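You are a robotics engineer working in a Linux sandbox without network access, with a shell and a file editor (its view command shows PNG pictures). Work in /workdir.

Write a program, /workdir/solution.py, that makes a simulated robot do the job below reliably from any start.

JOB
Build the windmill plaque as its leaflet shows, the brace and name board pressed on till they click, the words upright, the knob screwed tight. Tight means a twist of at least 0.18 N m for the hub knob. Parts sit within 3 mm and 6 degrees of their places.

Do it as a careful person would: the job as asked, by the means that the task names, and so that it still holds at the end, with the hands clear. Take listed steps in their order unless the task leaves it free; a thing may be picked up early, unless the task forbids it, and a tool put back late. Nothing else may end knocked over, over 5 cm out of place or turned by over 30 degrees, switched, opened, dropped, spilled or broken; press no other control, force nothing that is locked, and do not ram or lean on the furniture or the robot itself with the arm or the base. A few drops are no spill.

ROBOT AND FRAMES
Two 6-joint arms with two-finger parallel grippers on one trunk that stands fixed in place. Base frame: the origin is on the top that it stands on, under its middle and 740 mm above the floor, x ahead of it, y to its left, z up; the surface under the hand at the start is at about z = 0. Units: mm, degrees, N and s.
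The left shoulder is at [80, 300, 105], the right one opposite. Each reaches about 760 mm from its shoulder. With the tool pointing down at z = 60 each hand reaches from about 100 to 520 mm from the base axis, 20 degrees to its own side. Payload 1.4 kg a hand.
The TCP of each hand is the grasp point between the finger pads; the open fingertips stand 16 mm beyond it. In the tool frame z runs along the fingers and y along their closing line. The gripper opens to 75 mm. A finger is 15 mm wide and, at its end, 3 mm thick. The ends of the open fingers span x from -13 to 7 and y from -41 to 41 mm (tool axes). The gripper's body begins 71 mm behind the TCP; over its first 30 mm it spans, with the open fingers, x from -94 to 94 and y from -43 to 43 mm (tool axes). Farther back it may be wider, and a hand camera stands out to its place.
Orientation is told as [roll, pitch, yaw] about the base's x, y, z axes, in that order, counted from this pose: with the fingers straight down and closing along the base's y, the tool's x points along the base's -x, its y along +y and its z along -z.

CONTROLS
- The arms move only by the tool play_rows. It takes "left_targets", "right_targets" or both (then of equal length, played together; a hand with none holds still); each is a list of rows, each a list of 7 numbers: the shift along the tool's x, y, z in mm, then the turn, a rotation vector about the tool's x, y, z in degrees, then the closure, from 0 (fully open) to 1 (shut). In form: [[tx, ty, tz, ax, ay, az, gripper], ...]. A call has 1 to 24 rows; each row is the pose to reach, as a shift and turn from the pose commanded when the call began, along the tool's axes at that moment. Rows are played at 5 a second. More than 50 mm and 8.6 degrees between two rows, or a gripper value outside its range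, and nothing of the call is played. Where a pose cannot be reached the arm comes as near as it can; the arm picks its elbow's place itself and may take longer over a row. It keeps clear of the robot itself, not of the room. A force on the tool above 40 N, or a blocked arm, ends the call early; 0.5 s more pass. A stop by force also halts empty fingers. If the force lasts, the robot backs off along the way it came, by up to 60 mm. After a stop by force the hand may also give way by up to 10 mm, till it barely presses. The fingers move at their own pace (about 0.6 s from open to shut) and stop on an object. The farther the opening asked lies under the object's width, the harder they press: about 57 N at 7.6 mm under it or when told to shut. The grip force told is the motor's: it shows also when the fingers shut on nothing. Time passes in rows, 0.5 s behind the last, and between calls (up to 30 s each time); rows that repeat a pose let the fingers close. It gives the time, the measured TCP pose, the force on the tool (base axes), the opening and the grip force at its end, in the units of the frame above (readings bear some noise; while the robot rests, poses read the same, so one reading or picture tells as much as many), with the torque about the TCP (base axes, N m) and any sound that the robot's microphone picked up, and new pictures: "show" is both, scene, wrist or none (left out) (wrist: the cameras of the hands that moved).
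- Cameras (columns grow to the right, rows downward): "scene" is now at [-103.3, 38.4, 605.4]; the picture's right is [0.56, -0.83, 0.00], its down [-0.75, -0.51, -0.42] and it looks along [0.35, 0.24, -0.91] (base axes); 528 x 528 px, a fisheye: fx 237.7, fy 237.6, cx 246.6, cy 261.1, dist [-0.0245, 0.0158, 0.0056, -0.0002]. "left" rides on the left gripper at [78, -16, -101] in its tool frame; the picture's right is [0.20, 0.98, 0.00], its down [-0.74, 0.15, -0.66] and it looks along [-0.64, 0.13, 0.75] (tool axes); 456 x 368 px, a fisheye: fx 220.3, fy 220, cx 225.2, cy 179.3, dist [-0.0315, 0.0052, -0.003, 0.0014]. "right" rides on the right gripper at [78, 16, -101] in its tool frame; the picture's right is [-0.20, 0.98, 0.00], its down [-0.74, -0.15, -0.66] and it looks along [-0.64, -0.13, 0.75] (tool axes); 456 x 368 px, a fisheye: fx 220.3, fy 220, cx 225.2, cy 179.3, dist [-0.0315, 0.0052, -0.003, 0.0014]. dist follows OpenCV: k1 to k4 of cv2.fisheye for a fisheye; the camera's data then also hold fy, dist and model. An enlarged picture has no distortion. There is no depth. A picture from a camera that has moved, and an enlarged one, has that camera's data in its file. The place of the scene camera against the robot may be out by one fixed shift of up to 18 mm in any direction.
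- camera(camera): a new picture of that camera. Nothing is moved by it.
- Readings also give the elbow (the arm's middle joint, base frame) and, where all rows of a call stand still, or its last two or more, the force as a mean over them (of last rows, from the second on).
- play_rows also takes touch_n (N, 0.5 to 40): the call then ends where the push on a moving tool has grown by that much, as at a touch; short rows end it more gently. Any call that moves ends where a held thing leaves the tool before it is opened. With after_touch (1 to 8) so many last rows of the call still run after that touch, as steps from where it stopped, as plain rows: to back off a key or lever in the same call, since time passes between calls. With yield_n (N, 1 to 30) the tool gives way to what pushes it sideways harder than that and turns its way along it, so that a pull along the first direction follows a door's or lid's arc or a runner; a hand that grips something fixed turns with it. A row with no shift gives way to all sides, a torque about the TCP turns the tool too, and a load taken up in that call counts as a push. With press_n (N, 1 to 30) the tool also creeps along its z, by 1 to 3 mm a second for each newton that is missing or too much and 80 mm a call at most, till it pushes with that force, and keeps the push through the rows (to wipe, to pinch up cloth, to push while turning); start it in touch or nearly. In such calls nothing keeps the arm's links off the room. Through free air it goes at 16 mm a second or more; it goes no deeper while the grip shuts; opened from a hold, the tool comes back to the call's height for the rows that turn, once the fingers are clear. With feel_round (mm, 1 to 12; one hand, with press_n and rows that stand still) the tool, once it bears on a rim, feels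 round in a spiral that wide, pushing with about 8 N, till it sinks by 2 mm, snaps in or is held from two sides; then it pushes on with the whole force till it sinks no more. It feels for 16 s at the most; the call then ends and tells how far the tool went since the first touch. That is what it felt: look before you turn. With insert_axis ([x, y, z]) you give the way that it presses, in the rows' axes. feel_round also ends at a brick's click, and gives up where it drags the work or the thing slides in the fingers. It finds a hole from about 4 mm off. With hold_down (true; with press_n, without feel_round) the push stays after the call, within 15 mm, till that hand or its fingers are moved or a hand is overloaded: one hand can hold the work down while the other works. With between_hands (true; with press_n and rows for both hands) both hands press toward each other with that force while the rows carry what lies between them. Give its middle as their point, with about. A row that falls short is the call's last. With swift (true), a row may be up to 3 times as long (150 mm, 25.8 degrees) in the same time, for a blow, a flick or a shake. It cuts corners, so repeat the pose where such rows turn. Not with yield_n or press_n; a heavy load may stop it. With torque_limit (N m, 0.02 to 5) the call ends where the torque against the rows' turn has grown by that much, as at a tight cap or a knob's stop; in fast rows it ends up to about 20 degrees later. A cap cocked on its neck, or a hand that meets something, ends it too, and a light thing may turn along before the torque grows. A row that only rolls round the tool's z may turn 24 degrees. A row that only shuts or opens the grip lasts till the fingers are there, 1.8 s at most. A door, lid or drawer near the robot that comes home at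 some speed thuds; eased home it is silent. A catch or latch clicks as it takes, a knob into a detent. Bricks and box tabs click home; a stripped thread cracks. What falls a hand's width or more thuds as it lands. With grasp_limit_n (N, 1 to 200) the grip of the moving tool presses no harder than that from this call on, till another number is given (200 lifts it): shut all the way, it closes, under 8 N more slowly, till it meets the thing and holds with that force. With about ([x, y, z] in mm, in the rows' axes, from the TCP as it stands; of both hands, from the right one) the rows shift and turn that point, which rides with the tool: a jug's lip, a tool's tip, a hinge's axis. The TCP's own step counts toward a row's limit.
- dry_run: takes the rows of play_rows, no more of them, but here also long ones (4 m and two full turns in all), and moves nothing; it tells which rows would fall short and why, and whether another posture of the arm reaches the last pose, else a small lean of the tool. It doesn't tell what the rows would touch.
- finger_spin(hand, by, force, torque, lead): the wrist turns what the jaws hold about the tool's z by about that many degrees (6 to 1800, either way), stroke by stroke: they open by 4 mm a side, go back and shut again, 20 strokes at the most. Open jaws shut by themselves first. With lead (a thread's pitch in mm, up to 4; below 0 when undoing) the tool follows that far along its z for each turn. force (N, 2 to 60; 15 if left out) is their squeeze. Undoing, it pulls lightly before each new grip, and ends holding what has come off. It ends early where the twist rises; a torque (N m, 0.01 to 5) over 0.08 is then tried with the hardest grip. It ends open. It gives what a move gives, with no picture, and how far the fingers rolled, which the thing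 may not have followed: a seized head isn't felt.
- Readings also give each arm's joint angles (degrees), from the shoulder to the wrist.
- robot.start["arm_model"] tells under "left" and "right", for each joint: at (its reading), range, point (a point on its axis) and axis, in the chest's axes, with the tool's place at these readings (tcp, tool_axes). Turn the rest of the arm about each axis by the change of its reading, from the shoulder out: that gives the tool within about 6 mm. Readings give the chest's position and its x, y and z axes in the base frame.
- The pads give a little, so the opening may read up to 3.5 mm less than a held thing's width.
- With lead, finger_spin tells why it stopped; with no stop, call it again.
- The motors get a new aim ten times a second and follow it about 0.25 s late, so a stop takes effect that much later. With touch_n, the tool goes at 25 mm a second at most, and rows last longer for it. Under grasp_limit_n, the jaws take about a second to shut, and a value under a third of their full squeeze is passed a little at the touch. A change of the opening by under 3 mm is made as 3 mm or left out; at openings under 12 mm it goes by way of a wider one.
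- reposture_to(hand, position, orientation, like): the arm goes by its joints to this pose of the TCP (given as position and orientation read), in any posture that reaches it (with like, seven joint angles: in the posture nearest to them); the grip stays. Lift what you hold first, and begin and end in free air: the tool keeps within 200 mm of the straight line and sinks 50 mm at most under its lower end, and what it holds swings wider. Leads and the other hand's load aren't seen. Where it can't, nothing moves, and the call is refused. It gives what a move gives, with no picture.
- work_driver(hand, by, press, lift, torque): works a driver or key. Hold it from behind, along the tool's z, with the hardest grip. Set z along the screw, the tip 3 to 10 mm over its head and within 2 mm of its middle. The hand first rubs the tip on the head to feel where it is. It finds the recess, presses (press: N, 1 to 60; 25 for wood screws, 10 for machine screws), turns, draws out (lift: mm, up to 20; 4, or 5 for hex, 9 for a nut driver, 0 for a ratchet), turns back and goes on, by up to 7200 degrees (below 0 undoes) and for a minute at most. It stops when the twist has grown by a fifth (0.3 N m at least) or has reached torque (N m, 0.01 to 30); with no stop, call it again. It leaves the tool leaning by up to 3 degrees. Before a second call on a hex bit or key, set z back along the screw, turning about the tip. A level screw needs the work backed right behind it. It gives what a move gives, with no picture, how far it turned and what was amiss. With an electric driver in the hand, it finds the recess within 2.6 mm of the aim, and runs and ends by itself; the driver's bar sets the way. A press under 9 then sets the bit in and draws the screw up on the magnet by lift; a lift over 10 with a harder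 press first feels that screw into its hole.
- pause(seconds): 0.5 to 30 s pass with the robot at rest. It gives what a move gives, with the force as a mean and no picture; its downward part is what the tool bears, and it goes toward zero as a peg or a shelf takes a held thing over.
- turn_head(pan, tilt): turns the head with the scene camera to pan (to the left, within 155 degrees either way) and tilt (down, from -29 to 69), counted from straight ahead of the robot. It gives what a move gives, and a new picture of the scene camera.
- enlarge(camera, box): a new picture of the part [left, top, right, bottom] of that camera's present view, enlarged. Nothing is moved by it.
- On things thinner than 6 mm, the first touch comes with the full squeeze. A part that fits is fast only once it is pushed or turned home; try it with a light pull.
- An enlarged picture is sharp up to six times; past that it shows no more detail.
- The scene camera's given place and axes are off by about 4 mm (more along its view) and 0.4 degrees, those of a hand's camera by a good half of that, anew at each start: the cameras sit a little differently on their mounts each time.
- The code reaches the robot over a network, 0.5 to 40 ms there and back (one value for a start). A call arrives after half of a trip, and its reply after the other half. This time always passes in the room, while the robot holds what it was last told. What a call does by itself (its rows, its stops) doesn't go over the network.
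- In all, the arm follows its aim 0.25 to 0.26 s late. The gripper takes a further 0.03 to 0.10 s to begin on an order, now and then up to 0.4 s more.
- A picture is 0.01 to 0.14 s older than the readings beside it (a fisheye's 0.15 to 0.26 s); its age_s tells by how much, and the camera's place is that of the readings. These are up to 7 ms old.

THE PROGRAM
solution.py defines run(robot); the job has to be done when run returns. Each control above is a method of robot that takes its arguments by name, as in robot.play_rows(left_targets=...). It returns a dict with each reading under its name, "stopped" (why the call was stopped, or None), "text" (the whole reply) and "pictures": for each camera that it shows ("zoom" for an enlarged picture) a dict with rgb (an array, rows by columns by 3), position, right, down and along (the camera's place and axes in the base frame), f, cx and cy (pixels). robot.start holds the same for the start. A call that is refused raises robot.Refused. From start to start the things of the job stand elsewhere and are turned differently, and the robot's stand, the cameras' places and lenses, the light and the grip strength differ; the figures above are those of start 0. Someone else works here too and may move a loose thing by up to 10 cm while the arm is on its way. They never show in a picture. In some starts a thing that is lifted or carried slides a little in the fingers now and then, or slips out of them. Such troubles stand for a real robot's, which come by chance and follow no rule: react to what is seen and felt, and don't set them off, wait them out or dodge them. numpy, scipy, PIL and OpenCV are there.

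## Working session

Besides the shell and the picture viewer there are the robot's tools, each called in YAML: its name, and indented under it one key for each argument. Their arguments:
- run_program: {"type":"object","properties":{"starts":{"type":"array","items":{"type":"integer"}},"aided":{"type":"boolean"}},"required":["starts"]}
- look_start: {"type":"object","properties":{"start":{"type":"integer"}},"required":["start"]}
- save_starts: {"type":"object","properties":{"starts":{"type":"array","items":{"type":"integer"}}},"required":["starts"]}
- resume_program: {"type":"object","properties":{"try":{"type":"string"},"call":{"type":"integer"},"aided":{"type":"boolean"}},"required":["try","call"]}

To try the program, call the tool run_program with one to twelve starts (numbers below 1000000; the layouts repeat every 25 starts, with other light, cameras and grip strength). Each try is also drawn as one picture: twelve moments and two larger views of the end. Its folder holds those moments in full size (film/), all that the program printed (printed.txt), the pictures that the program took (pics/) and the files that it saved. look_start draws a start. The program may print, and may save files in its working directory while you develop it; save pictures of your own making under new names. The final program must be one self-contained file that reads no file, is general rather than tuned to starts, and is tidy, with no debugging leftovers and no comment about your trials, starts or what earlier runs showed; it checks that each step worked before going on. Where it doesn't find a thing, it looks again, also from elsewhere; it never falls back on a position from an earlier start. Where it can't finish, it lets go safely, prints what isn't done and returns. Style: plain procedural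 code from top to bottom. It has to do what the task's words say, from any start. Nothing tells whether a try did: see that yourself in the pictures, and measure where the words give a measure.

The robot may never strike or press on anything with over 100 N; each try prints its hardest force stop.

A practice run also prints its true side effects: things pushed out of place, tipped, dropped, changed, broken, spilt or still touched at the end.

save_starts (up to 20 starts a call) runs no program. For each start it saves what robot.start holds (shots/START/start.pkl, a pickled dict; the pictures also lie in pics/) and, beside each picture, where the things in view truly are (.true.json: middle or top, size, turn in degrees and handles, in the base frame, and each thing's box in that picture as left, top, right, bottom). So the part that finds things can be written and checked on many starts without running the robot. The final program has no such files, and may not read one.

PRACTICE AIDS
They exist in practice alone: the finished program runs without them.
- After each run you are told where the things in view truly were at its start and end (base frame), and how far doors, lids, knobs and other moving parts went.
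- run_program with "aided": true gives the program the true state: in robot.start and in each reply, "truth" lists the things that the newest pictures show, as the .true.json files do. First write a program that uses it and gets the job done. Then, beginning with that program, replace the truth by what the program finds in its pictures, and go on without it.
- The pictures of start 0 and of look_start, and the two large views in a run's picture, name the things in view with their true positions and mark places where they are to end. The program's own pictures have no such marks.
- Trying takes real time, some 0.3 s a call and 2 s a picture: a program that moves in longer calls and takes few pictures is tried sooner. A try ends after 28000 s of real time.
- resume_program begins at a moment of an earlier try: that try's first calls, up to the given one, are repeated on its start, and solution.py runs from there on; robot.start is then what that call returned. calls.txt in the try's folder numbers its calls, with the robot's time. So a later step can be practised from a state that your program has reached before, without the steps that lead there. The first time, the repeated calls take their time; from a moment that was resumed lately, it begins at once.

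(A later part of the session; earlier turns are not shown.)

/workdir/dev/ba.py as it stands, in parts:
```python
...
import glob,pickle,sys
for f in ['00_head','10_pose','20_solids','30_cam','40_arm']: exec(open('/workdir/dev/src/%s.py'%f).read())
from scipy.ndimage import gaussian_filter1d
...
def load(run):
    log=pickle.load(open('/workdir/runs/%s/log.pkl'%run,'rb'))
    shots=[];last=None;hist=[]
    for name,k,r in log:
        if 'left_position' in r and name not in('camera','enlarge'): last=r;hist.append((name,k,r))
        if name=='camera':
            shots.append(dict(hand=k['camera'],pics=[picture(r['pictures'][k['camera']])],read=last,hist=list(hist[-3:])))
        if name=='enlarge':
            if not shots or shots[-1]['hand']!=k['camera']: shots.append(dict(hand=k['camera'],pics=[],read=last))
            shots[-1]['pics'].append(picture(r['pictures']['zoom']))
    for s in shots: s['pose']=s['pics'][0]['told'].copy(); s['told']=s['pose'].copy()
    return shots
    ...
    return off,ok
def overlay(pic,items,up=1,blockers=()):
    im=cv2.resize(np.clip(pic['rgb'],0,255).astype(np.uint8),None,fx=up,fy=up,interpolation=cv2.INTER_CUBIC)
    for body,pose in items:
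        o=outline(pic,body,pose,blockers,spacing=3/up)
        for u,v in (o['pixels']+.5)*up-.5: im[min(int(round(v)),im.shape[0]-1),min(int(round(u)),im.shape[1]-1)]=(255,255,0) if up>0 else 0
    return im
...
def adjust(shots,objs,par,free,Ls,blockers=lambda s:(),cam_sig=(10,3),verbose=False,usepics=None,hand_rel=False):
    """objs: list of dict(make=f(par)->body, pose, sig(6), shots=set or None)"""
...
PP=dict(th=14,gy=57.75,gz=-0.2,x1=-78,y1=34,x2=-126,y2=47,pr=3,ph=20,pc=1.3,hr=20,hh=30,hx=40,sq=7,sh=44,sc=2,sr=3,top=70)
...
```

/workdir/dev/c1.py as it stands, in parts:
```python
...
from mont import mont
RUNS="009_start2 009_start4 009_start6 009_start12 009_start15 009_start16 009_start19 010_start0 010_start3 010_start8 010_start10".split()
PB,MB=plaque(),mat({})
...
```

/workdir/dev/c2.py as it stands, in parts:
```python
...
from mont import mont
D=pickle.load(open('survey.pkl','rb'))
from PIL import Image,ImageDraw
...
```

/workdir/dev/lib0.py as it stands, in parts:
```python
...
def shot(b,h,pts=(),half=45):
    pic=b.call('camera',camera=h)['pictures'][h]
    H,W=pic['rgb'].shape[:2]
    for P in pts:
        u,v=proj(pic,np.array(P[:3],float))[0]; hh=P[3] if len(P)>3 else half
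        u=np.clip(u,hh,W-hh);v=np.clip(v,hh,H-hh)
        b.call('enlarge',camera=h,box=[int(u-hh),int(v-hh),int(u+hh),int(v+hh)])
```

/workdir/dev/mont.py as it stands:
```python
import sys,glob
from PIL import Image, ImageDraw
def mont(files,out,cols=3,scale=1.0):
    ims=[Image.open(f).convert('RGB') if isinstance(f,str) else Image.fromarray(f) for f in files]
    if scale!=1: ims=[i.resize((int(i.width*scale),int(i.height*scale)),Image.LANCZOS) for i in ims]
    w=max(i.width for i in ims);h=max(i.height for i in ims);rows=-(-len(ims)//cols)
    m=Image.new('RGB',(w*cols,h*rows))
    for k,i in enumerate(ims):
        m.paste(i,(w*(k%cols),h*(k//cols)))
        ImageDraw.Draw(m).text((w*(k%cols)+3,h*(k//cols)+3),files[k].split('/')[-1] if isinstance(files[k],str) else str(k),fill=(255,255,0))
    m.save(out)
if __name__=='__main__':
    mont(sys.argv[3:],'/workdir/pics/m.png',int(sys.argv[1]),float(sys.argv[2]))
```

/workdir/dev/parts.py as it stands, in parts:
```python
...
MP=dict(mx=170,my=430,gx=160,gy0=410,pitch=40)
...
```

View /workdir/pics/m.png

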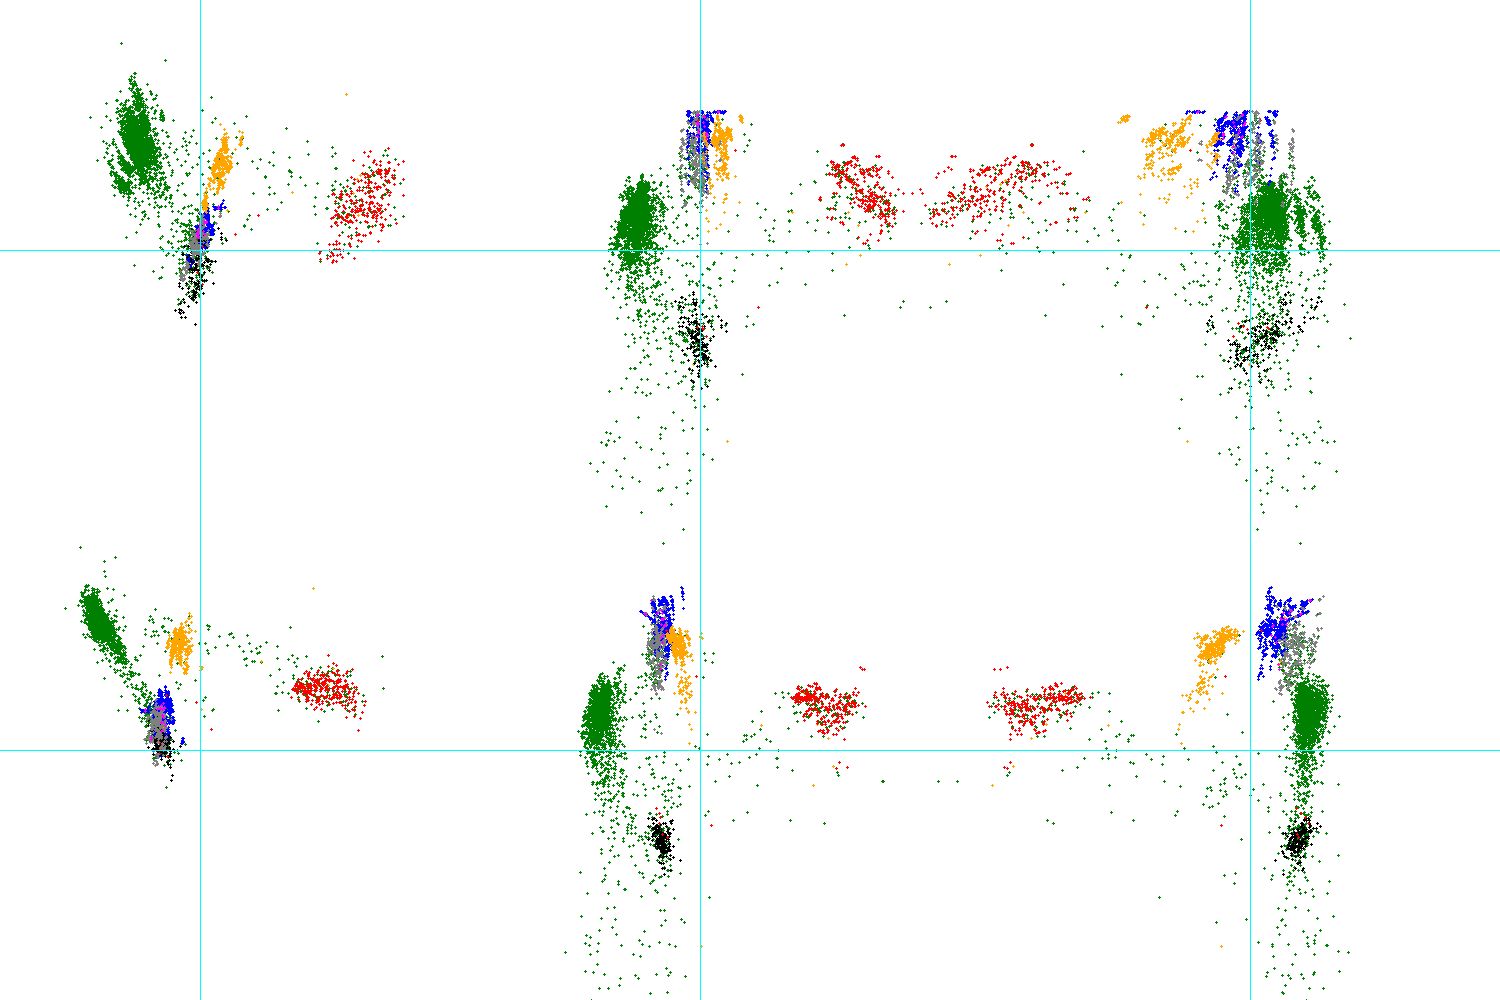

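```bash
cd /workdir/dev; mkdir -p old; cp -r src old/src0; sed -i "s#/workdir/dev/src/#/workdir/dev/old/src0/#" ba.py
cat > src/00_head.py <<'E'
"""Builds the windmill plaque: legs, brace, name board, wheel, red sails, silver sails, cover, knob.

The arms' readings are off by centimetres, so the mat and the plaque serve as landmarks: in every picture the
outlines of solid models are fitted to the edges seen, which places the camera, the parts and what the hand holds.
Lengths are in mm and angles in degrees.
"""
import itertools
import math

import cv2
import numpy as np
from scipy.linalg import block_diag
from scipy.ndimage import gaussian_filter1d, maximum_filter1d
from scipy.spatial.transform import Rotation
from scipy.special import expit


class Trouble(Exception):
    """A step that did not work and has to be tried anew."""


E
cat > src/10_pose.py <<'E'
# ---------------------------------------------------------------- poses (4 x 4 matrices)

UP = np.array([0.0, 0.0, 1.0])


def shift(x=0.0, y=0.0, z=0.0):
    pose = np.eye(4)
    pose[:3, 3] = x, y, z
    return pose


def turn(x=0.0, y=0.0, z=0.0):
    """The pose of a rotation vector."""
    pose = np.eye(4)
    pose[:3, :3] = cv2.Rodrigues(np.radians([x, y, z], dtype=float))[0]
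    return pose


def inv(pose):
    out = np.eye(4)
    out[:3, :3] = pose[:3, :3].T
    out[:3, 3] = -pose[:3, :3].T @ pose[:3, 3]
    return out


def carry(pose, points):
    return np.asarray(points, float) @ pose[:3, :3].T + pose[:3, 3]


def nudged(pose, step):
    """The pose shifted by step[:3] and turned about its own origin by step[3:], in outer axes."""
    out = pose.copy()
    out[:3, :3] = turn(*step[3:])[:3, :3] @ pose[:3, :3]
    out[:3, 3] += step[:3]
    return out


def gap(start, end):
    """The step that nudges start onto end."""
    spin = Rotation.from_matrix(end[:3, :3] @ start[:3, :3].T).as_rotvec(degrees=True)
    return np.r_[end[:3, 3] - start[:3, 3], spin]


def heading(pose):
    return math.degrees(math.atan2(pose[1, 0], pose[0, 0]))


def lean(pose):
    return math.degrees(math.acos(np.clip(pose[2, 2], -1.0, 1.0)))


def unit(vectors):
    return vectors / (np.linalg.norm(vectors, axis=-1, keepdims=True) + 1e-12)


def spread(*deviations):
    """The covariance of a nudge with these standard deviations."""
    return np.diag(np.square(deviations, dtype=float))


def turned_spread(pose, covariance):
    """A nudge's covariance, given in the pose's axes, in outer axes."""
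    axes = block_diag(pose[:3, :3], pose[:3, :3])
    return axes @ covariance @ axes.T


E
cat > src/20_solids.py <<'E'
# ---------------------------------------------------------------- solids

def rectangle(x0, x1, y0, y1):
    return np.array([[x0, y0], [x1, y0], [x1, y1], [x0, y1]], float)


def circle(radius, x=0.0, y=0.0, sides=32):
    angles = np.arange(sides) * 2 * np.pi / sides
    return np.c_[x + radius * np.cos(angles), y + radius * np.sin(angles)]


def at_height(outline, z):
    return np.c_[outline, np.full(len(outline), float(z))]


def loft(rings, paint, pose=np.eye(4)):
    """A convex solid through rings of corners, listed from the bottom up and anticlockwise.

    Each of its edges holds its two ends and the normals of the two faces that meet there.
    """
    rings = carry(pose, np.array(rings))
    ahead = np.roll(rings, -1, axis=1)
    sides = unit(np.cross(ahead[1:] - rings[:-1], rings[1:] - ahead[:-1]))
    ends = unit(np.cross(rings, ahead).sum(axis=1))
    count = rings.shape[1]
    layers = np.concatenate([np.tile(-ends[0], (1, count, 1)), sides, np.tile(ends[-1], (1, count, 1))])
    edges = [np.stack([rings, ahead, layers[:-1], layers[1:]], axis=2),
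             np.stack([rings[:-1], rings[1:], sides, np.roll(sides, 1, axis=1)], axis=2)]
    normals = np.vstack([sides.reshape(-1, 3), -ends[0], ends[-1]])
    anchors = np.vstack([rings[:-1].reshape(-1, 3), rings[0, 0], rings[-1, 0]])
    return {"edges": np.vstack([edge.reshape(-1, 4, 3) for edge in edges]), "paint": paint,
            "planes": np.c_[normals, (normals * anchors).sum(axis=1)], "corners": rings.reshape(-1, 3)}


def prism(outline, z0, z1, paint, pose=np.eye(4)):
    return loft([at_height(outline, z0), at_height(outline, z1)], paint, pose)


def lathe(profile, paint, x=0.0, y=0.0, sides=32):
    return loft([at_height(circle(radius, x, y, sides), z) for radius, z in profile], paint)


def rod(start, end, radius):
    way = unit(np.subtract(end, start))
    pose = shift(*start)
    pose[:3, :3] = Rotation.align_vectors([way], [UP])[0].as_matrix()
    return prism(circle(radius, sides=8), -0.8 * radius, math.dist(start, end) + 0.8 * radius, "black", pose)


def drawn(outline, z, paint):
    """A line on a top face: it shows where that face does, and hides nothing."""
    points = at_height(outline, z)
    normals = np.tile(UP, (len(points) - 1, 1))
    return {"edges": np.stack([points[:-1], points[1:], normals, normals], axis=1), "paint": paint}


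def pierced(outer, inner, z0, z1, paint, hole_paint):
    """The pieces of a prism with a hole: the edges of both walls, and the sectors that hide what lies behind."""
    wall = prism(inner, z0, z1, paint)["edges"][:2 * len(inner)]
    wall[:, 2:, :2] *= -1
    pieces = [{"edges": prism(outer, z0, z1, paint)["edges"], "paint": paint}, {"edges": wall, "paint": hole_paint}]
    share = len(outer) // len(inner)
    for i in range(len(inner)):
        arc = np.roll(outer, -share * i, axis=0)[:share + 1]
        sector = prism(np.vstack([inner[i], arc, inner[(i + 1) % len(inner)]]), z0, z1, paint)
        pieces.append({**sector, "edges": sector["edges"][:0]})
    return pieces


def shape(pieces):
    edges = np.vstack([piece["edges"] for piece in pieces])
    fold = (edges[:, 2] * edges[:, 3]).sum(axis=1)
    solids = [piece for piece in pieces if "planes" in piece]
    most = max(len(solid["planes"]) for solid in solids)
    centres = np.array([solid["corners"].mean(axis=0) for solid in solids])
    return {"edges": edges,
            "paint": np.repeat([piece["paint"] for piece in pieces], [len(piece["edges"]) for piece in pieces]),
            "sharp": (fold < 0.5) | (fold > 0.99999),
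            "planes": np.array([np.resize(solid["planes"], (most, 4)) for solid in solids]),
            "corners": [solid["corners"] for solid in solids],
            "centres": centres,
            "radii": np.array([np.linalg.norm(solid["corners"] - centre, axis=1).max()
                               for solid, centre in zip(solids, centres)])}


def hidden(body, pose, eye, points, margin=0.0):
    """Which points the body, grown by the margin, hides from the eye."""
    back = inv(pose)
    eye, points = carry(back, eye), carry(back, points)
    ways, centres = points - eye, body["centres"] - eye
    lengths = (ways ** 2).sum(axis=1, keepdims=True)
    reach = ways @ centres.T
    share = np.clip(reach / lengths, 0.0, 1.0)
    miss = (centres ** 2).sum(axis=1) - share * (2 * reach - share * lengths)
    rows, solids = np.nonzero(miss < (body["radii"] + 2 * margin) ** 2)
    planes = body["planes"][solids]
    near = (body["planes"] @ np.r_[eye, -1.0] - margin)[solids]
    far = np.einsum("nkj,nj->nk", planes[..., :3], points[rows]) - planes[..., 3] - margin
    with np.errstate(divide="ignore", invalid="ignore"):
        crossing = near / (near - far)
    enter = np.where(near > 0, np.where(far > 0, 1.0, crossing), 0.0).max(axis=1)
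    leave = np.where(far > 0, crossing, 1.0).min(axis=1)
    out = np.zeros(len(points), bool)
    out[rows[enter < leave]] = True
    return out


E
cat > src/25_kit.py <<'E'
# ---------------------------------------------------------------- the kit

MAT_TOP = 9.0
MAT_HALF = np.array([170.0, 430.0])
PLAQUE_TOP = 24.0
UPPER_PEG, LOWER_PEG = np.array([-78.0, 34.0]), np.array([-126.0, 47.0])
HUB_X, HUB_TOP, SCREW_TOP = 40.0, 30.0, 70.0
BAR_HEIGHT = 12.0
LEG_HOLES = (-60.4, -10.67)
WHEEL_DISC = 5.0
SAIL_RADIUS = 60.0


def mat_body():
    pieces = [prism(rectangle(-MAT_HALF[0], MAT_HALF[0], -MAT_HALF[1], MAT_HALF[1]), -0.05, 0.0, "green")]
    pieces += [drawn([[x, -405], [x, 405]], 0.0, "grid") for x in range(-160, 161, 40)]
    pieces += [drawn([[-158, y], [158, y]], 0.0, "grid") for y in range(-390, 411, 40)]
    return shape(pieces)


def plaque_body():
    """The origin is the middle of its face; x points from the pegs to the hub."""
    pieces = [prism(rectangle(-150, 150, -115, 115), -14.2, 0.0, "white")]
    pieces += [drawn([[-148, y], [148, y]], 0.0, "groove") for y in (-57.72, 0.0, 57.72)]
    pieces += [lathe([(3, 0.1), (3, 18.7), (1.7, 20)], "wood", x, side * y, 12)
               for x, y in (UPPER_PEG, LOWER_PEG) for side in (1, -1)]
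    pieces.append(lathe([(20, 0.1), (20, HUB_TOP - 1), (19, HUB_TOP)], "black", HUB_X))
    pieces.append(loft([at_height(rectangle(HUB_X - half, HUB_X + half, -half, half), z)
                        for half, z in ((7, HUB_TOP + 0.1), (7, 43.8), (5, 45.8))], "wood"))
    pieces.append(lathe([(3, 45.9), (3, SCREW_TOP - 1.2), (1.8, SCREW_TOP)], "steel", HUB_X, sides=12))
    return shape(pieces)


def bar_body(length, width, paint, holes=()):
    pieces = [prism(rectangle(-length / 2, length / 2, -width / 2, width / 2), 0.0, BAR_HEIGHT, paint)]
    return shape(pieces + [drawn(circle(3.6, x, sides=16)[np.r_[:16, 0]], BAR_HEIGHT, "hole") for x in holes])


def wheel_body():
    pieces = pierced(circle(82, sides=48), circle(74.6, sides=24), 0.0, WHEEL_DISC, "black", "black")
    square, eighth = circle(7.35 * math.sqrt(2), sides=4), turn(z=45)[:2, :2]
    pieces += pierced(circle(28) @ eighth.T, square @ eighth.T, 0.0, WHEEL_DISC, "black", "hole")
    pieces[-5]["edges"] = pieces[-5]["edges"][:4]
    pieces += pierced(circle(13.5) @ eighth.T, square @ eighth.T, WHEEL_DISC, 16.0, "black", "hole")
    pieces[-5]["edges"] = pieces[-5]["edges"][4:]
    arc = np.radians(np.linspace(11.8, 33.2, 4))
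    wedge = np.vstack([[13.5, 5.6], 27.4 * np.c_[np.cos(arc), np.sin(arc)]])
    for angle in range(0, 360, 45):
        pieces.append(prism(rectangle(26, 76, -2.95, 2.95), 0.15, WHEEL_DISC - 0.1, "black", turn(z=angle)))
        pieces.append(prism(wedge, WHEEL_DISC + 0.1, 15.5, "black", turn(z=angle)))
        x, y, _ = carry(turn(z=angle), [22, 0, 0])
        pieces.append(lathe([(2, WHEEL_DISC + 0.1), (2, 11.8), (0.4, 13.4)], "wood", x, y, 8))
    return shape(pieces)


def sail_body(paint):
    """The origin is under its middle; x points from the stem to the blade."""
    corner = np.radians(np.linspace(0, 109, 5))
    half = np.vstack([np.c_[40.8 + 4.2 * np.cos(corner), 22.3 + 4.2 * np.sin(corner)], [-1.2, 12.1]])
    blade = prism(np.vstack([half, half[::-1] * [1, -1]]), -1, 1, paint, shift(z=13) @ turn(x=11))
    return shape([prism(rectangle(-45, 31, -5, 5), 0.0, BAR_HEIGHT, paint), blade])


def cover_body():
    rim = circle(3.6, sides=16)[np.r_[:16, 0]]
    return shape([lathe([(28, 0), (28, 11)], "white", sides=48), drawn(rim, 11.0, "hole")])


def knob_body():
    foot = lathe([(11, 0), (9.8, 3.5)], "black")
    return shape([foot, lathe([(9.8, 3.5), (13, 9), (14, 16), (12.4, 22), (6.5, 28.3), (1.5, 30)], "black")])


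# For each kind: its solid, its colour, and the turn after which its outline repeats.
KINDS = {"mat": (mat_body(), "green", 180), "plaque": (plaque_body(), "white", 180),
         "leg": (bar_body(150, 14, "black", LEG_HOLES), "black", 180),
         "brace": (bar_body(90, 14, "black"), "black", 180),
         "name board": (bar_body(130, 28, "red"), "red", 180),
         "wheel": (wheel_body(), "black", 45),
         "red sail": (sail_body("red"), "red", 360), "silver sail": (sail_body("white"), "white", 360),
         "cover": (cover_body(), "white", 1), "knob": (knob_body(), "black", 1)}
BODY, PAINT, PERIOD = ({kind: entry[i] for kind, entry in KINDS.items()} for i in range(3))
PARTS = list(KINDS)[2:]


E
cat > src/30_cam.py <<'E'
# ---------------------------------------------------------------- pictures

def picture(data, gains):
    """A picture with its lens and its colours; gains are that camera's last white balance, kept up to date."""
    pose = shift(*data["position"])
    pose[:3, :3] = Rotation.from_matrix(np.column_stack([data["right"], data["down"], data["along"]])).as_matrix()
    rgb = np.ascontiguousarray(data["rgb"], np.float32)
    return {"rgb": rgb, "pose": pose, "paints": paints(rgb, gains),
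            "focal": np.array([data["f"], data.get("fy", data["f"])], float),
            "centre": np.array([data["cx"], data["cy"]], float),
            "dist": np.array(data["dist"], float) if data.get("model") == "fisheye" else None}


def paints(rgb, gains):
    """How green, red, black and white each pixel is, after a white balance on the mat."""
    smooth = cv2.GaussianBlur(rgb, (0, 0), 0.7)
    red, green, blue = np.moveaxis(smooth, 2, 0)
    mat = (green > 1.17 * red) & (green > 1.05 * blue) & (green > 45)
    if mat.mean() > 0.03:
        gains[:] = np.array([81.0, 115.0, 90.0]) / np.median(smooth[mat], axis=0)
    red, green, blue = np.moveaxis(np.log(smooth * gains + 8), 2, 0)
    light = np.maximum(red, green)
    greenish = expit((green - red - 0.16) / 0.03) * expit((green - blue - 0.07) / 0.04)
    reddish = expit((red - green - 0.45) / 0.06)
    plain = (1 - greenish) * (1 - reddish)
    cool = expit((blue - red + 0.14) / 0.025)
    bright = expit((light - math.log(100)) / 0.07)
    return {"green": greenish, "red": reddish * expit((blue - green + 0.3) / 0.04),
            "black": plain * (1 - bright) * expit((blue - red + 0.25) / 0.05),
            "white": np.maximum(plain * bright * cool, expit((smooth.min(axis=2) - 243) / 2))}


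def bend(dist, angle):
    square = angle * angle
    return angle * (1 + square * (dist[0] + square * (dist[1] + square * (dist[2] + square * dist[3]))))


def project(pic, points):
    local = carry(inv(pic["pose"]), points)
    if pic["dist"] is None:
        scale = 1 / np.maximum(local[..., 2], 1e-3)
    else:
        radius = np.hypot(local[..., 0], local[..., 1]) + 1e-9
        scale = bend(pic["dist"], np.minimum(np.arctan2(radius, local[..., 2]), 1.5)) / radius
    return pic["centre"] + pic["focal"] * local[..., :2] * scale[..., None]


def in_view(pic, pixels, border=2.0):
    height, width = pic["rgb"].shape[:2]
    inside = ((pixels >= border) & (pixels <= np.array([width, height]) - 1 - border)).all(axis=-1)
    if pic["dist"] is not None:
        inside &= np.linalg.norm((pixels - pic["centre"]) / pic["focal"], axis=-1) < 0.97
    return inside


def sample(image, pixels):
    """The image at an array of rows of pixels."""
    if not pixels.size:
        return np.zeros(pixels.shape[:2] + image.shape[2:])
    return cv2.remap(np.asarray(image, np.float32), np.asarray(pixels, np.float32), None, cv2.INTER_LINEAR,
                     borderMode=cv2.BORDER_REPLICATE)


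def unseen(pic, points, blockers):
    """Which points lie outside the picture or behind one of the blockers (body, pose, margin)."""
    out = ~in_view(pic, project(pic, points))
    for body, pose, margin in blockers:
        out[~out] = hidden(body, pose, pic["pose"][:3, 3], points[~out], margin)
    return out


def outline(pic, body, pose, blockers=(), spacing=5.0):
    """Points along those edges of a body that the picture shows, with their outward normals in the picture."""
    eye = pic["pose"][:3, 3]
    edges = body["edges"]
    facing = np.einsum("nkj,nj->nk", edges[:, 2:], unit(carry(inv(pose), eye) - edges[:, 0]))
    rim = (facing[:, 0] > 0) != (facing[:, 1] > 0)
    shown = np.flatnonzero(rim | ((facing.min(axis=1) > 0.1) & body["sharp"]))
    ends = unit(carry(pose, edges[shown, :2]) - eye)
    span = np.arccos(np.clip((ends[:, 0] * ends[:, 1]).sum(axis=1), -1, 1)) * pic["focal"][0] / spacing
    counts = np.diff(np.r_[0, np.floor(np.cumsum(span) + 0.5)]).astype(int)
    edge = np.repeat(shown, counts)
    share = (np.arange(len(edge)) - np.repeat(np.cumsum(counts) - counts, counts) + 0.5) / np.repeat(counts, counts)
    way = (edges[edge, 1] - edges[edge, 0]) @ pose[:3, :3].T
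    points = carry(pose, edges[edge, 0]) + way * share[:, None]
    outward = unit(edges[edge, 2] + edges[edge, 3]) @ pose[:3, :3].T
    keep = ~unseen(pic, points + 0.1 * outward, [*blockers, (body, pose, 0.0)])
    edge, way, points, outward = edge[keep], unit(way[keep]), points[keep], outward[keep]
    pixels = project(pic, points)
    across = unit(np.cross(way, points - eye))
    across *= np.where((across * outward).sum(axis=1) < 0, -1.0, 1.0)[:, None]
    tangent = unit(project(pic, points + 0.1 * way) - pixels)
    normal = np.c_[-tangent[:, 1], tangent[:, 0]]
    scale = ((project(pic, points + 0.1 * across) - pixels) * normal).sum(axis=1) / 0.1
    return {"points": points, "pixels": pixels, "normal": normal * np.sign(scale)[:, None],
            "across": across * np.abs(scale)[:, None], "paint": body["paint"][edge],
            "edge": edge, "share": share[keep],  # dbg
            "rim": rim[edge] & ~hidden(body, pose, eye, eye + 3 * (points + 0.5 * across - eye))}


def leverage(edge, pose):
    """How many pixels each point of an outline moves outward for each component of a nudge of that pose."""
    return np.c_[edge["across"], np.radians(np.cross(edge["points"] - pose[:3, 3], edge["across"]))]


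def crossings(edge, reach):
    """Rows of pixels across an outline, from inside to outside."""
    return edge["pixels"][:, None] + np.arange(-reach - 4, reach + 5)[:, None] * edge["normal"][:, None]


def contrast(pic, edge, reach):
    """How strong an edge, or the thin line that is drawn there, shows at each step across an outline."""
    rows = crossings(edge, reach)
    along = 1.5 * edge["normal"][:, None, ::-1] * [-1, 1]
    colours = sum(sample(pic["rgb"], rows + side * along) for side in (-1, 0, 1)) / 3
    grey = colours.mean(axis=2)
    step = np.sqrt((gaussian_filter1d(colours, 1.0, axis=1, order=1) ** 2).mean(axis=2))
    hollow = gaussian_filter1d(grey, 1.5, axis=1, order=2)
    paint = edge["paint"][:, None]
    strength = np.select([paint == "groove", paint == "grid"], [3 * hollow, -6 * hollow], step)
    strength *= 10 / np.sqrt(gaussian_filter1d(grey, 3.0, axis=1) + 10) * in_view(pic, rows, 1.0)
    return np.maximum(strength, 0)[:, 4:-4]


def likeness(pic, edge, reach):
    """How well each step across an outline passes for it, from 0 to 1: its colour has to end there."""
    rows = crossings(edge, reach)
    lines = np.isin(edge["paint"], ("grid", "groove"))
    out = np.minimum(contrast(pic, edge, reach) / 6, 1.0) * np.where(lines, 0.6, 0.2)[:, None]
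    for paint, image in pic["paints"].items():
        chosen = edge["rim"] & (edge["paint"] == paint)
        values = sample(image, rows[chosen])
        fall = (values[:, 2:-6] - values[:, 6:-2]) * in_view(pic, rows[chosen, 4:-4], 3.0)
        out[chosen] = np.maximum(out[chosen], fall)
    return out


def nearest_edges(pic, edge, reach):
    """How far out from each point of an outline the picture's edge lies, and how strong it is."""
    strength = contrast(pic, edge, reach)
    before, here, after = strength[:, :-2], strength[:, 1:-1], strength[:, 2:]
    steps = np.arange(1 - reach, reach)
    peaks = here * (here >= before) * (here > after)
    best = np.arange(len(peaks)), np.argmax(np.minimum(peaks, 12 + 0.2 * peaks) * np.exp(-2 * (steps / reach) ** 2), 1)
    fine = 0.5 * (before[best] - after[best]) / np.minimum(before[best] - 2 * here[best] + after[best], -1e-6)
    return steps[best[1]] + np.clip(fine, -0.5, 0.5), peaks[best]


E
cat > src/35_fit.py <<'E'
# ---------------------------------------------------------------- fitting solids to pictures
#
# A thing has a kind, a body, a pose and the covariance ("spread") of that pose. A shot has its pictures, all from
# one camera pose, the spread of that pose, and the blockers that hide things in it.

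def thing(kind, pose, covariance, body=None):
    return {"kind": kind, "body": body or BODY[kind], "pose": pose, "spread": covariance}


def aim(shot, pose):
    for holder in (shot, *shot["pics"]):
        holder["pose"] = pose


def edges_of(shot, pic, item, others, spacing=5.0):
    blockers = [(other["body"], other["pose"], 0.3) for other in others
                if other is not item and other["kind"] != "mat"]
    return outline(pic, item["body"], item["pose"], shot["blockers"] + blockers, spacing)


def best_nudge(pic, edge, slopes, covariance):
    """The likeliest nudge that lays an outline on the picture, by rounds of random draws."""
    root = np.linalg.cholesky(covariance)
    slopes = slopes @ root
    reach = int(np.clip(3.5 * np.percentile(np.linalg.norm(slopes, axis=1), 90), 5, 70))
    fits = likeness(pic, edge, reach)
    dice = np.random.default_rng(0)
    best, mean, scatter = np.zeros(6), np.zeros(6), 1.7 * np.eye(6)
    for blur in (0.12, 0.08, 0.05, 0.03, 0.0):
        width = max(0.7, blur * reach)
        table = np.pad(gaussian_filter1d(maximum_filter1d(fits, int(width) | 1), width), ((0, 0), (1, 1)))
        table /= math.sqrt(width)
        draws = np.vstack([best, dice.multivariate_normal(mean, scatter, 100 * min(reach, 25))])
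        steps = np.clip(np.rint(draws @ slopes.T).astype(int) + reach + 1, 0, 2 * reach + 2)
        scores = table[np.arange(len(table)), steps].sum(axis=1)
        elite = draws[np.argsort(0.012 * (draws ** 2).sum(axis=1) - np.log(scores + 1e-6))[:30]]
        best, mean, scatter = elite[0], elite.mean(axis=0), 1.5 * np.cov(elite.T) + 1e-3 * np.eye(6)
    return root @ best


def fit(shot, items, others=(), rough=(), reaches=(6, 4, 3, 3)):
    """Moves the camera and the items till their outlines lie on the pictures' edges.

    The rough ones (the shot itself, or items) are first sought over their whole spread. Items that ride move with
    the camera. The others only hide. Each item gets its "seen" count of outline points and their "match" from 0 to 1.
    """
    movers, everything = [shot, *items], [*items, *others]
    starts = [mover["pose"] for mover in movers]
    prior = block_diag(*[np.linalg.inv(mover["spread"]) for mover in movers])
    steps = np.zeros((len(movers), 6))

    def move():
        aim(shot, nudged(starts[0], steps[0]))
        for item, start, step in zip(items, starts[1:], steps[1:]):
            item["pose"] = (shot["pose"] @ inv(starts[0]) if item.get("rides") else np.eye(4)) @ nudged(start, step)

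    for mover in rough:
        index = [mover is each for each in movers].index(True)
        pic = shot["pics"][0]
        group = [mover] if index else [item for item in items if item["kind"] in ("mat", "plaque")]
        parts = [edges_of(shot, pic, item, everything, 3.0 if index else 8.0) for item in group]
        edge = {key: np.concatenate([part[key] for part in parts]) for key in parts[0]}
        if len(edge["points"]) > 10:
            slopes = leverage(edge, mover["pose"]) * (1 if index else -1)
            steps[index] += best_nudge(pic, edge, slopes, mover["spread"])
            move()
    for reach in reaches:
        normal, pull = prior.copy(), -prior @ steps.ravel()
        for index, item in enumerate(items, 1):
            found = []
            for pic in shot["pics"]:
                edge = edges_of(shot, pic, item, everything, 9.0 if item["kind"] == "mat" else 4.0)
                offsets, strength = nearest_edges(pic, edge, reach)
                weights = np.clip((strength - 1.5) / 6, 0, 1) / (1 + (offsets / max(0.6, reach / 6)) ** 2)
                slopes = np.zeros((len(offsets), len(movers), 6))
                slopes[:, index] = leverage(edge, item["pose"])
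                if not item.get("rides"):
                    slopes[:, 0] = -leverage(edge, shot["pose"])
                slopes = slopes.reshape(len(offsets), steps.size)
                normal += slopes.T @ (slopes * weights[:, None])
                pull += slopes.T @ (weights * offsets)
                telling = edge["rim"] | np.isin(edge["paint"], ("grid", "groove"))
                found.append((np.exp(-0.5 * offsets ** 2) * (strength > 2))[telling])
            found = np.concatenate(found)
            item["seen"], item["match"] = len(found), found.sum() / max(len(found), 1)
        steps += np.linalg.solve(normal, pull).reshape(-1, 6)
        move()
    covariance = np.linalg.inv(normal)
    for index, mover in enumerate(movers):
        mover["spread"] = covariance[6 * index:6 * index + 6, 6 * index:6 * index + 6]


def top_view(pic, low, high, z, cell, blockers):
    """A level grid of points (rows along x), their pixels, and which of them the picture shows well."""
    x, y = np.meshgrid(np.arange(low[0], high[0], cell), np.arange(low[1], high[1], cell), indexing="ij")
    points = np.dstack([x, y, np.full(x.shape, float(z))])
    known = ~unseen(pic, points.reshape(-1, 3), blockers).reshape(x.shape)
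    return points, project(pic, points), known & (unit(pic["pose"][:3, 3] - points)[..., 2] > 0.4)


def shadow(body, pose, eye, low, size, z, cell, margin=0.0):
    """The cells of a level grid that a body covers as seen from the eye; without an eye, from straight above."""
    mask = np.zeros(size, np.uint8)
    for corners in body["corners"]:
        corners = carry(pose, corners)
        if eye is not None:
            corners = eye + (corners - eye) * ((z - eye[2]) / np.minimum(corners[:, 2:] - eye[2], -20.0))
        hull = cv2.convexHull(np.rint((corners[:, 1::-1] - low[1::-1]) / cell * 16).astype(np.int32))
        cv2.fillConvexPoly(mask, hull, 1, shift=4)
    return grown(mask, margin / cell) if margin else mask


def grown(image, radius):
    width = 2 * round(radius) + 1
    return cv2.dilate(image, cv2.getStructuringElement(cv2.MORPH_ELLIPSE, (width, width)))


def search(pic, kind, poses, radius, blockers, cell=1.5):
    """Slides each pose within the radius to where the kind's colour fills its outline best, and ends around it.

    Gives (score, share in view, area, pose) for each, the best first; a score of 1 is a perfect fit in full view.
    """
    body, eye = BODY[kind], pic["pose"][:3, 3]
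    middle = carry(poses[0], body["centres"][0] * UP)
    half = np.linalg.norm(np.vstack(body["corners"]), axis=1).max() + 25
    slack = round(radius / cell)
    low = middle[:2] - half - slack * cell
    _, pixels, known = top_view(pic, low, 2 * middle[:2] - low, middle[2], cell, blockers)
    known = known.astype(np.float32)
    paint = sample(pic["paints"][PAINT[kind]], pixels) * known
    size = tuple(np.array(known.shape) - 2 * slack)
    results = []
    for pose in poses:
        inside = shadow(body, pose, eye, low + slack * cell, size, middle[2], cell).astype(np.float32)
        around = grown(inside, 4) - inside
        scores = (cv2.matchTemplate(paint, 1.6 * inside - 0.6 * around, cv2.TM_CCORR)
                  - cv2.matchTemplate(known, 0.6 * inside, cv2.TM_CCORR))
        row, column = np.unravel_index(scores.argmax(), scores.shape)
        shown = (known[row:row + size[0], column:column + size[1]] * inside).sum()
        results.append((scores[row, column] / inside.sum(), shown / inside.sum(), inside.sum() * cell ** 2,
                        shift((row - slack) * cell, (column - slack) * cell) @ pose))
    return sorted(results, key=lambda result: -result[0])


E
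cat > build.py <<'E'
import glob,sys,re
def source(dbg=True):
    out=''
    for f in sorted(glob.glob('/workdir/dev/src/*.py')):
        if 'dbg' in f and not dbg: continue
        t=open(f).read()
        if not dbg: t=''.join(l for l in t.splitlines(True) if not l.rstrip().endswith('# dbg'))
        out+=t
    return out.rstrip()+'\n'
if __name__=='__main__':
    final='final' in sys.argv
    t=source(not final)
    for a in sys.argv[1:]:
        if a.endswith('.py'): t+='\n\n'+open(a).read()
    compile(t,'solution.py','exec');open('/workdir/solution.py','w').write(t);print(len(t.splitlines()),'lines')
E
cat > env.py <<'E'
import sys,pickle,time,glob,os,copy
sys.path.insert(0,'/workdir/dev')
import build
open('/tmp/devsol.py','w').write(build.source())
exec(compile(build.source(),'/tmp/devsol.py','exec'))
from mont import mont
np.set_printoptions(suppress=True,precision=2,linewidth=170)
def overlay(pic,items,up=1,blockers=(),gam=1):
    im=cv2.resize(np.clip(255*(pic['rgb']/255)**gam,0,255).astype(np.uint8),None,fx=up,fy=up,interpolation=cv2.INTER_CUBIC)
    for it in items:
        body,pose=(it['body'],it['pose']) if isinstance(it,dict) else it[:2]
        o=outline(pic,body,pose,blockers,spacing=3/up)
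        for u,v in (o['pixels']+.5)*up-.5: im[min(int(round(v)),im.shape[0]-1),min(int(round(u)),im.shape[1]-1)]=(255,255,0) if not(isinstance(it,dict) and it.get('rides')) else (0,255,255)
    return im
def paintpic(pic):
    p=pic['paints'];im=np.zeros(pic['rgb'].shape)+[200,160,90]
    for k,c in dict(green=[0,140,0],red=[255,0,0],black=[0,0,0],white=[255,255,255]).items(): im+=p[k][...,None]*(np.array(c)-[200,160,90])
    return np.clip(im,0,255).astype(np.uint8)
def repic(p,gains=None):
    q={k:p[k] for k in('focal','centre','dist','pose')};q['rgb']=p['rgb'].astype(np.float32);q['paints']=paints(q['rgb'],np.ones(3) if gains is None else gains);return q
E
cat > t1.py <<'E'
from env import *
D=pickle.load(open('survey.pkl','rb'));ims=[]
for run,i,j in[('009_start19',0,2),('009_start19',1,0),('009_start19',5,0),('009_start12',0,2),('009_start12',2,0),('009_start6',8,0),('010_start3',6,0),('009_start16',2,0)]:
    p=repic(D[run]['shots'][i]['pics'][j]);ims+=[p['rgb'].astype(np.uint8)[:368,:456],paintpic(p)[:368,:456]]
mont(ims,'/workdir/pics/m.png',4,.85)
E
python3 t1.py
```

```text
(no output)
```

View /workdir/pics/m.png

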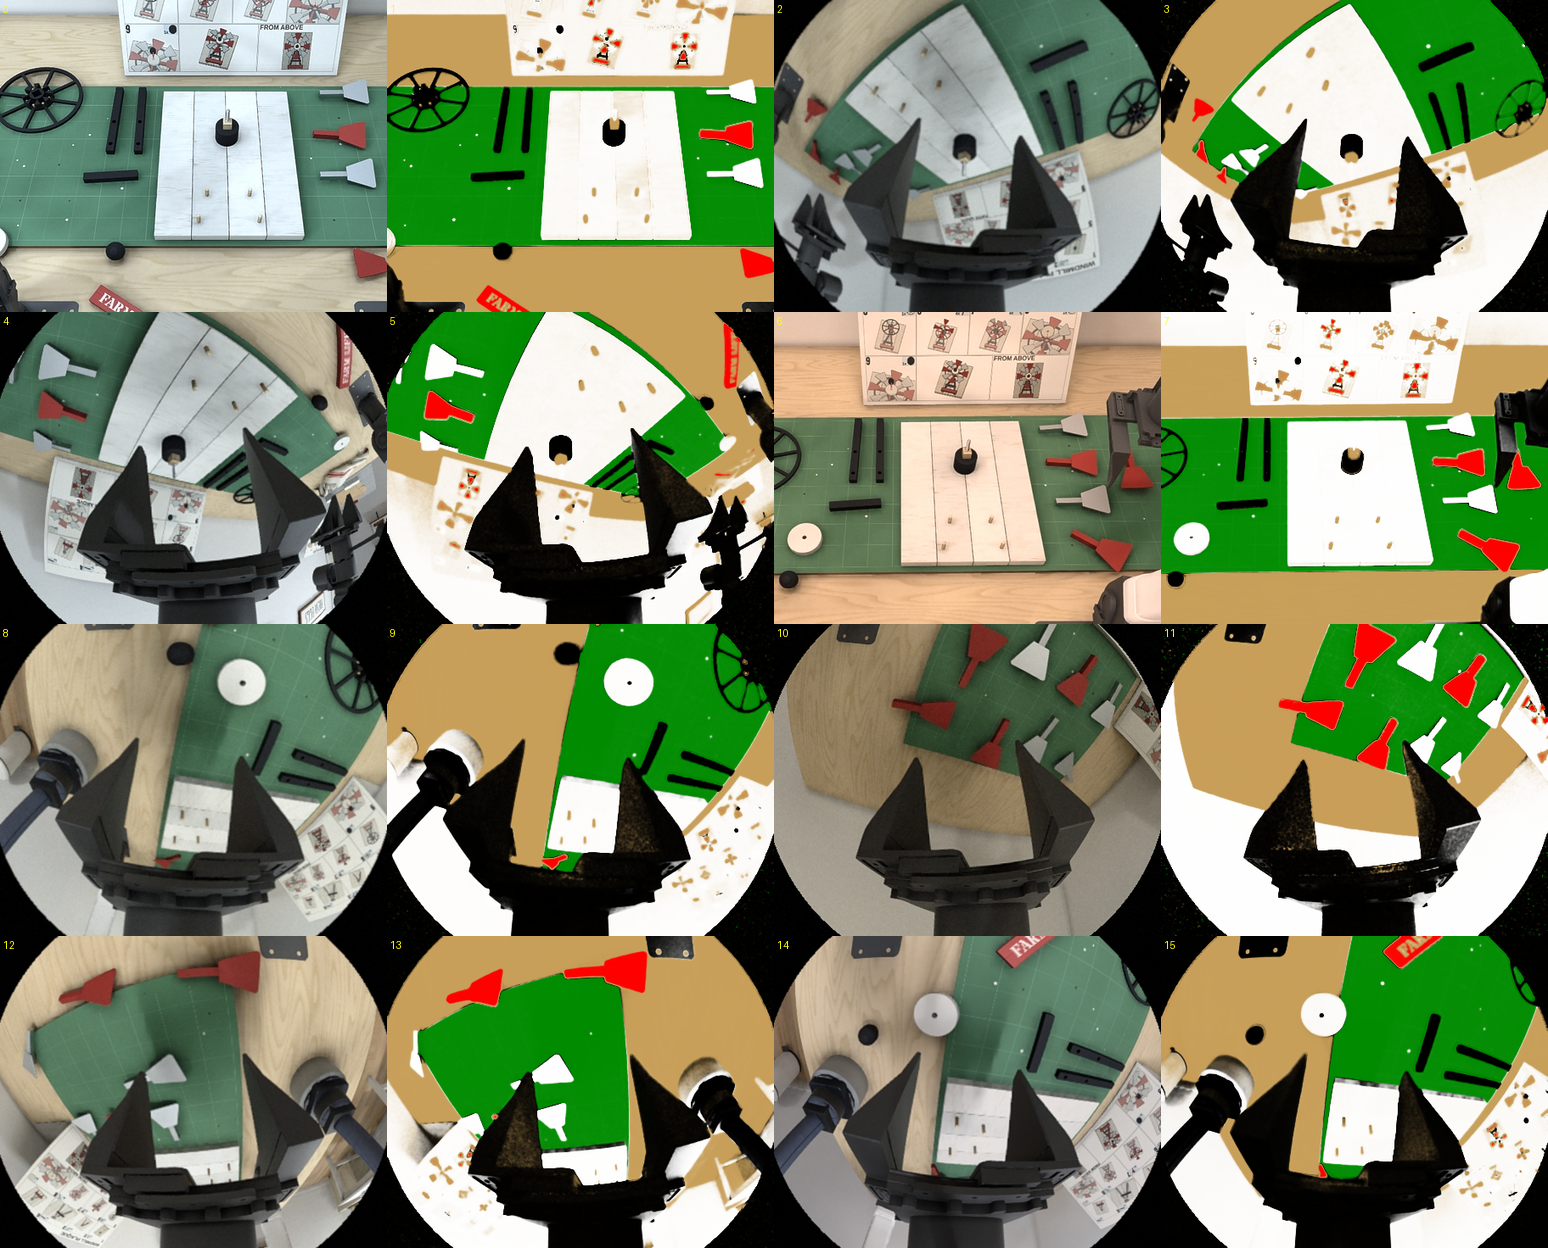

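```bash
cd /workdir/dev; cat > m12.py <<'E'
from parts import *
from mont import mont
D=pickle.load(open('survey.pkl','rb'))
def leaf(p): return shape([prism(rectangle(0,p['t'],-p['w'],p['w']),0,p['H'],'white')])
def pole(p):
    return shape([lathe([(p['fr'],0),(p['fr'],p['fh'])],'black',p['px'],0),prism(circle(p['pr'],sides=16),30,500,'black',shift(p['px'],0,p['fh'])@turn(y=p['pl']))]+[prism(rectangle(p['b0'],p['b1'],s*300-p['bw'],s*300+p['bw']),0,p['bh'],'black') for s in(1,-1)])
ims=[]
for run in['009_start2','009_start12','010_start0','010_start3','010_start10','009_start4']:
    S=[s for s in D[run]['shots'] if s['fit'][0]>.55]
    for s in D[run]['shots']:
        for p in s['pics']: p['rgb']=p['rgb'].astype(np.float32)
    S=[D[run]['shots'][0]]+[s for s in S if s['hand']!='scene']
    for s in S: s['prior']=s['pose'].copy()
    M=S[0]['mat'];par={**PP,**MP,**dict(t=4,w=205,H=290,fr=45,fh=45,px=15,pr=20,pl=-17,b0=25,b1=95,bw=100,bh=5)}
    ob=[dict(make=mat,pose=M,sig=[1e-3]*6,flat=True),dict(make=plaque,pose=S[0]['plaque'],sig=[.5,.5,2,.01,.01,.5]),dict(make=leaf,pose=M@shift(192,50,-9)@turn(y=15),sig=[10,10,.1,.1,5,1]),dict(make=pole,pose=np.eye(4),sig=[1e-3]*6)]
    adjust(S,ob,par,['w','H','fr','fh','px','pr','pl','b0','b1','bw'],[20,16,12,10,8,6],fblock,cam_sig=(.3,.05),usepics=lambda i:i in(0,2,4))
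    adjust(S,ob,par,['w','H','th'],[4,4,3,3],fblock,usepics=lambda i:i in(0,2,4))
    print(run,'leaf',gap(np.eye(4),inv(M)@ob[2]['pose']),'plaque z',ob[1]['pose'][2,3].round(2))
    if len(ims)<6: ims+=[overlay(p,[(o['make'](par),o['pose']) for o in ob[2:]])[:400] for p in(S[0]['pics'][2],S[0]['pics'][4],S[2]['pics'][0])]
mont(ims,'/workdir/pics/m.png',3,1)
E
python3 m12.py
```

```text
w=191.40(0.23), H=292.05(0.16), fr=38.24(0.12), fh=46.36(0.20), px=13.60(0.18), pr=21.48(0.07), pl=-17.24(0.03), b0=25.95(0.10), b1=95.21(0.13), bw=98.97(0.10)
w=189.28(0.24), H=294.79(0.15), th=13.78(0.18)
009_start2 leaf [179.18  36.21  -8.94   0.25  20.7    0.33] plaque z 25.16
w=200.35(0.44), H=287.77(0.13), fr=39.27(0.12), fh=48.10(0.21), px=10.19(0.16), pr=19.37(0.06), pl=-16.30(0.03), b0=26.25(0.10), b1=95.53(0.13), bw=98.50(0.11)
w=199.09(0.37), H=287.41(0.09), th=13.88(0.18)
009_start12 leaf [178.91  39.22  -8.92   0.06  25.42   0.12] plaque z 25.26
w=209.23(0.24), H=287.17(0.19), fr=42.20(0.11), fh=49.60(0.19), px=9.03(0.14), pr=16.67(0.06), pl=-15.77(0.02), b0=25.22(0.10), b1=94.35(0.12), bw=99.17(0.11)
w=210.12(0.26), H=286.20(0.19), th=14.36(0.19)
010_start0 leaf [191.94  58.16  -9.01   0.72  18.47  -4.42] plaque z 25.13
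w=207.36(0.20), H=292.78(0.20), fr=41.79(0.12), fh=48.53(0.22), px=10.50(0.15), pr=18.88(0.06), pl=-16.66(0.04), b0=24.96(0.10), b1=94.62(0.11), bw=98.28(0.13)
w=207.36(0.22), H=292.37(0.23), th=13.23(0.23)
010_start3 leaf [191.42  46.51  -8.98  -0.76  17.68   0.57] plaque z 24.44
w=209.65(0.19), H=293.77(0.25), fr=42.36(0.11), fh=48.03(0.21), px=8.67(0.15), pr=16.82(0.06), pl=-15.33(0.04), b0=25.18(0.10), b1=94.33(0.11), bw=99.33(0.09)
w=210.59(0.20), H=294.34(0.29), th=14.24(0.19)
010_start10 leaf [189.79  48.32  -8.97  -0.57  11.89   3.46] plaque z 24.73
w=202.33(0.20), H=293.79(0.21), fr=38.20(0.12), fh=49.60(0.22), px=11.48(0.16), pr=20.01(0.06), pl=-16.40(0.03), b0=25.00(0.09), b1=94.46(0.10), bw=99.58(0.09)
w=202.33(0.22), H=293.86(0.22), th=13.30(0.17)
009_start4 leaf [179.08  52.13  -8.98   0.02  19.58   0.05] plaque z 24.62
```

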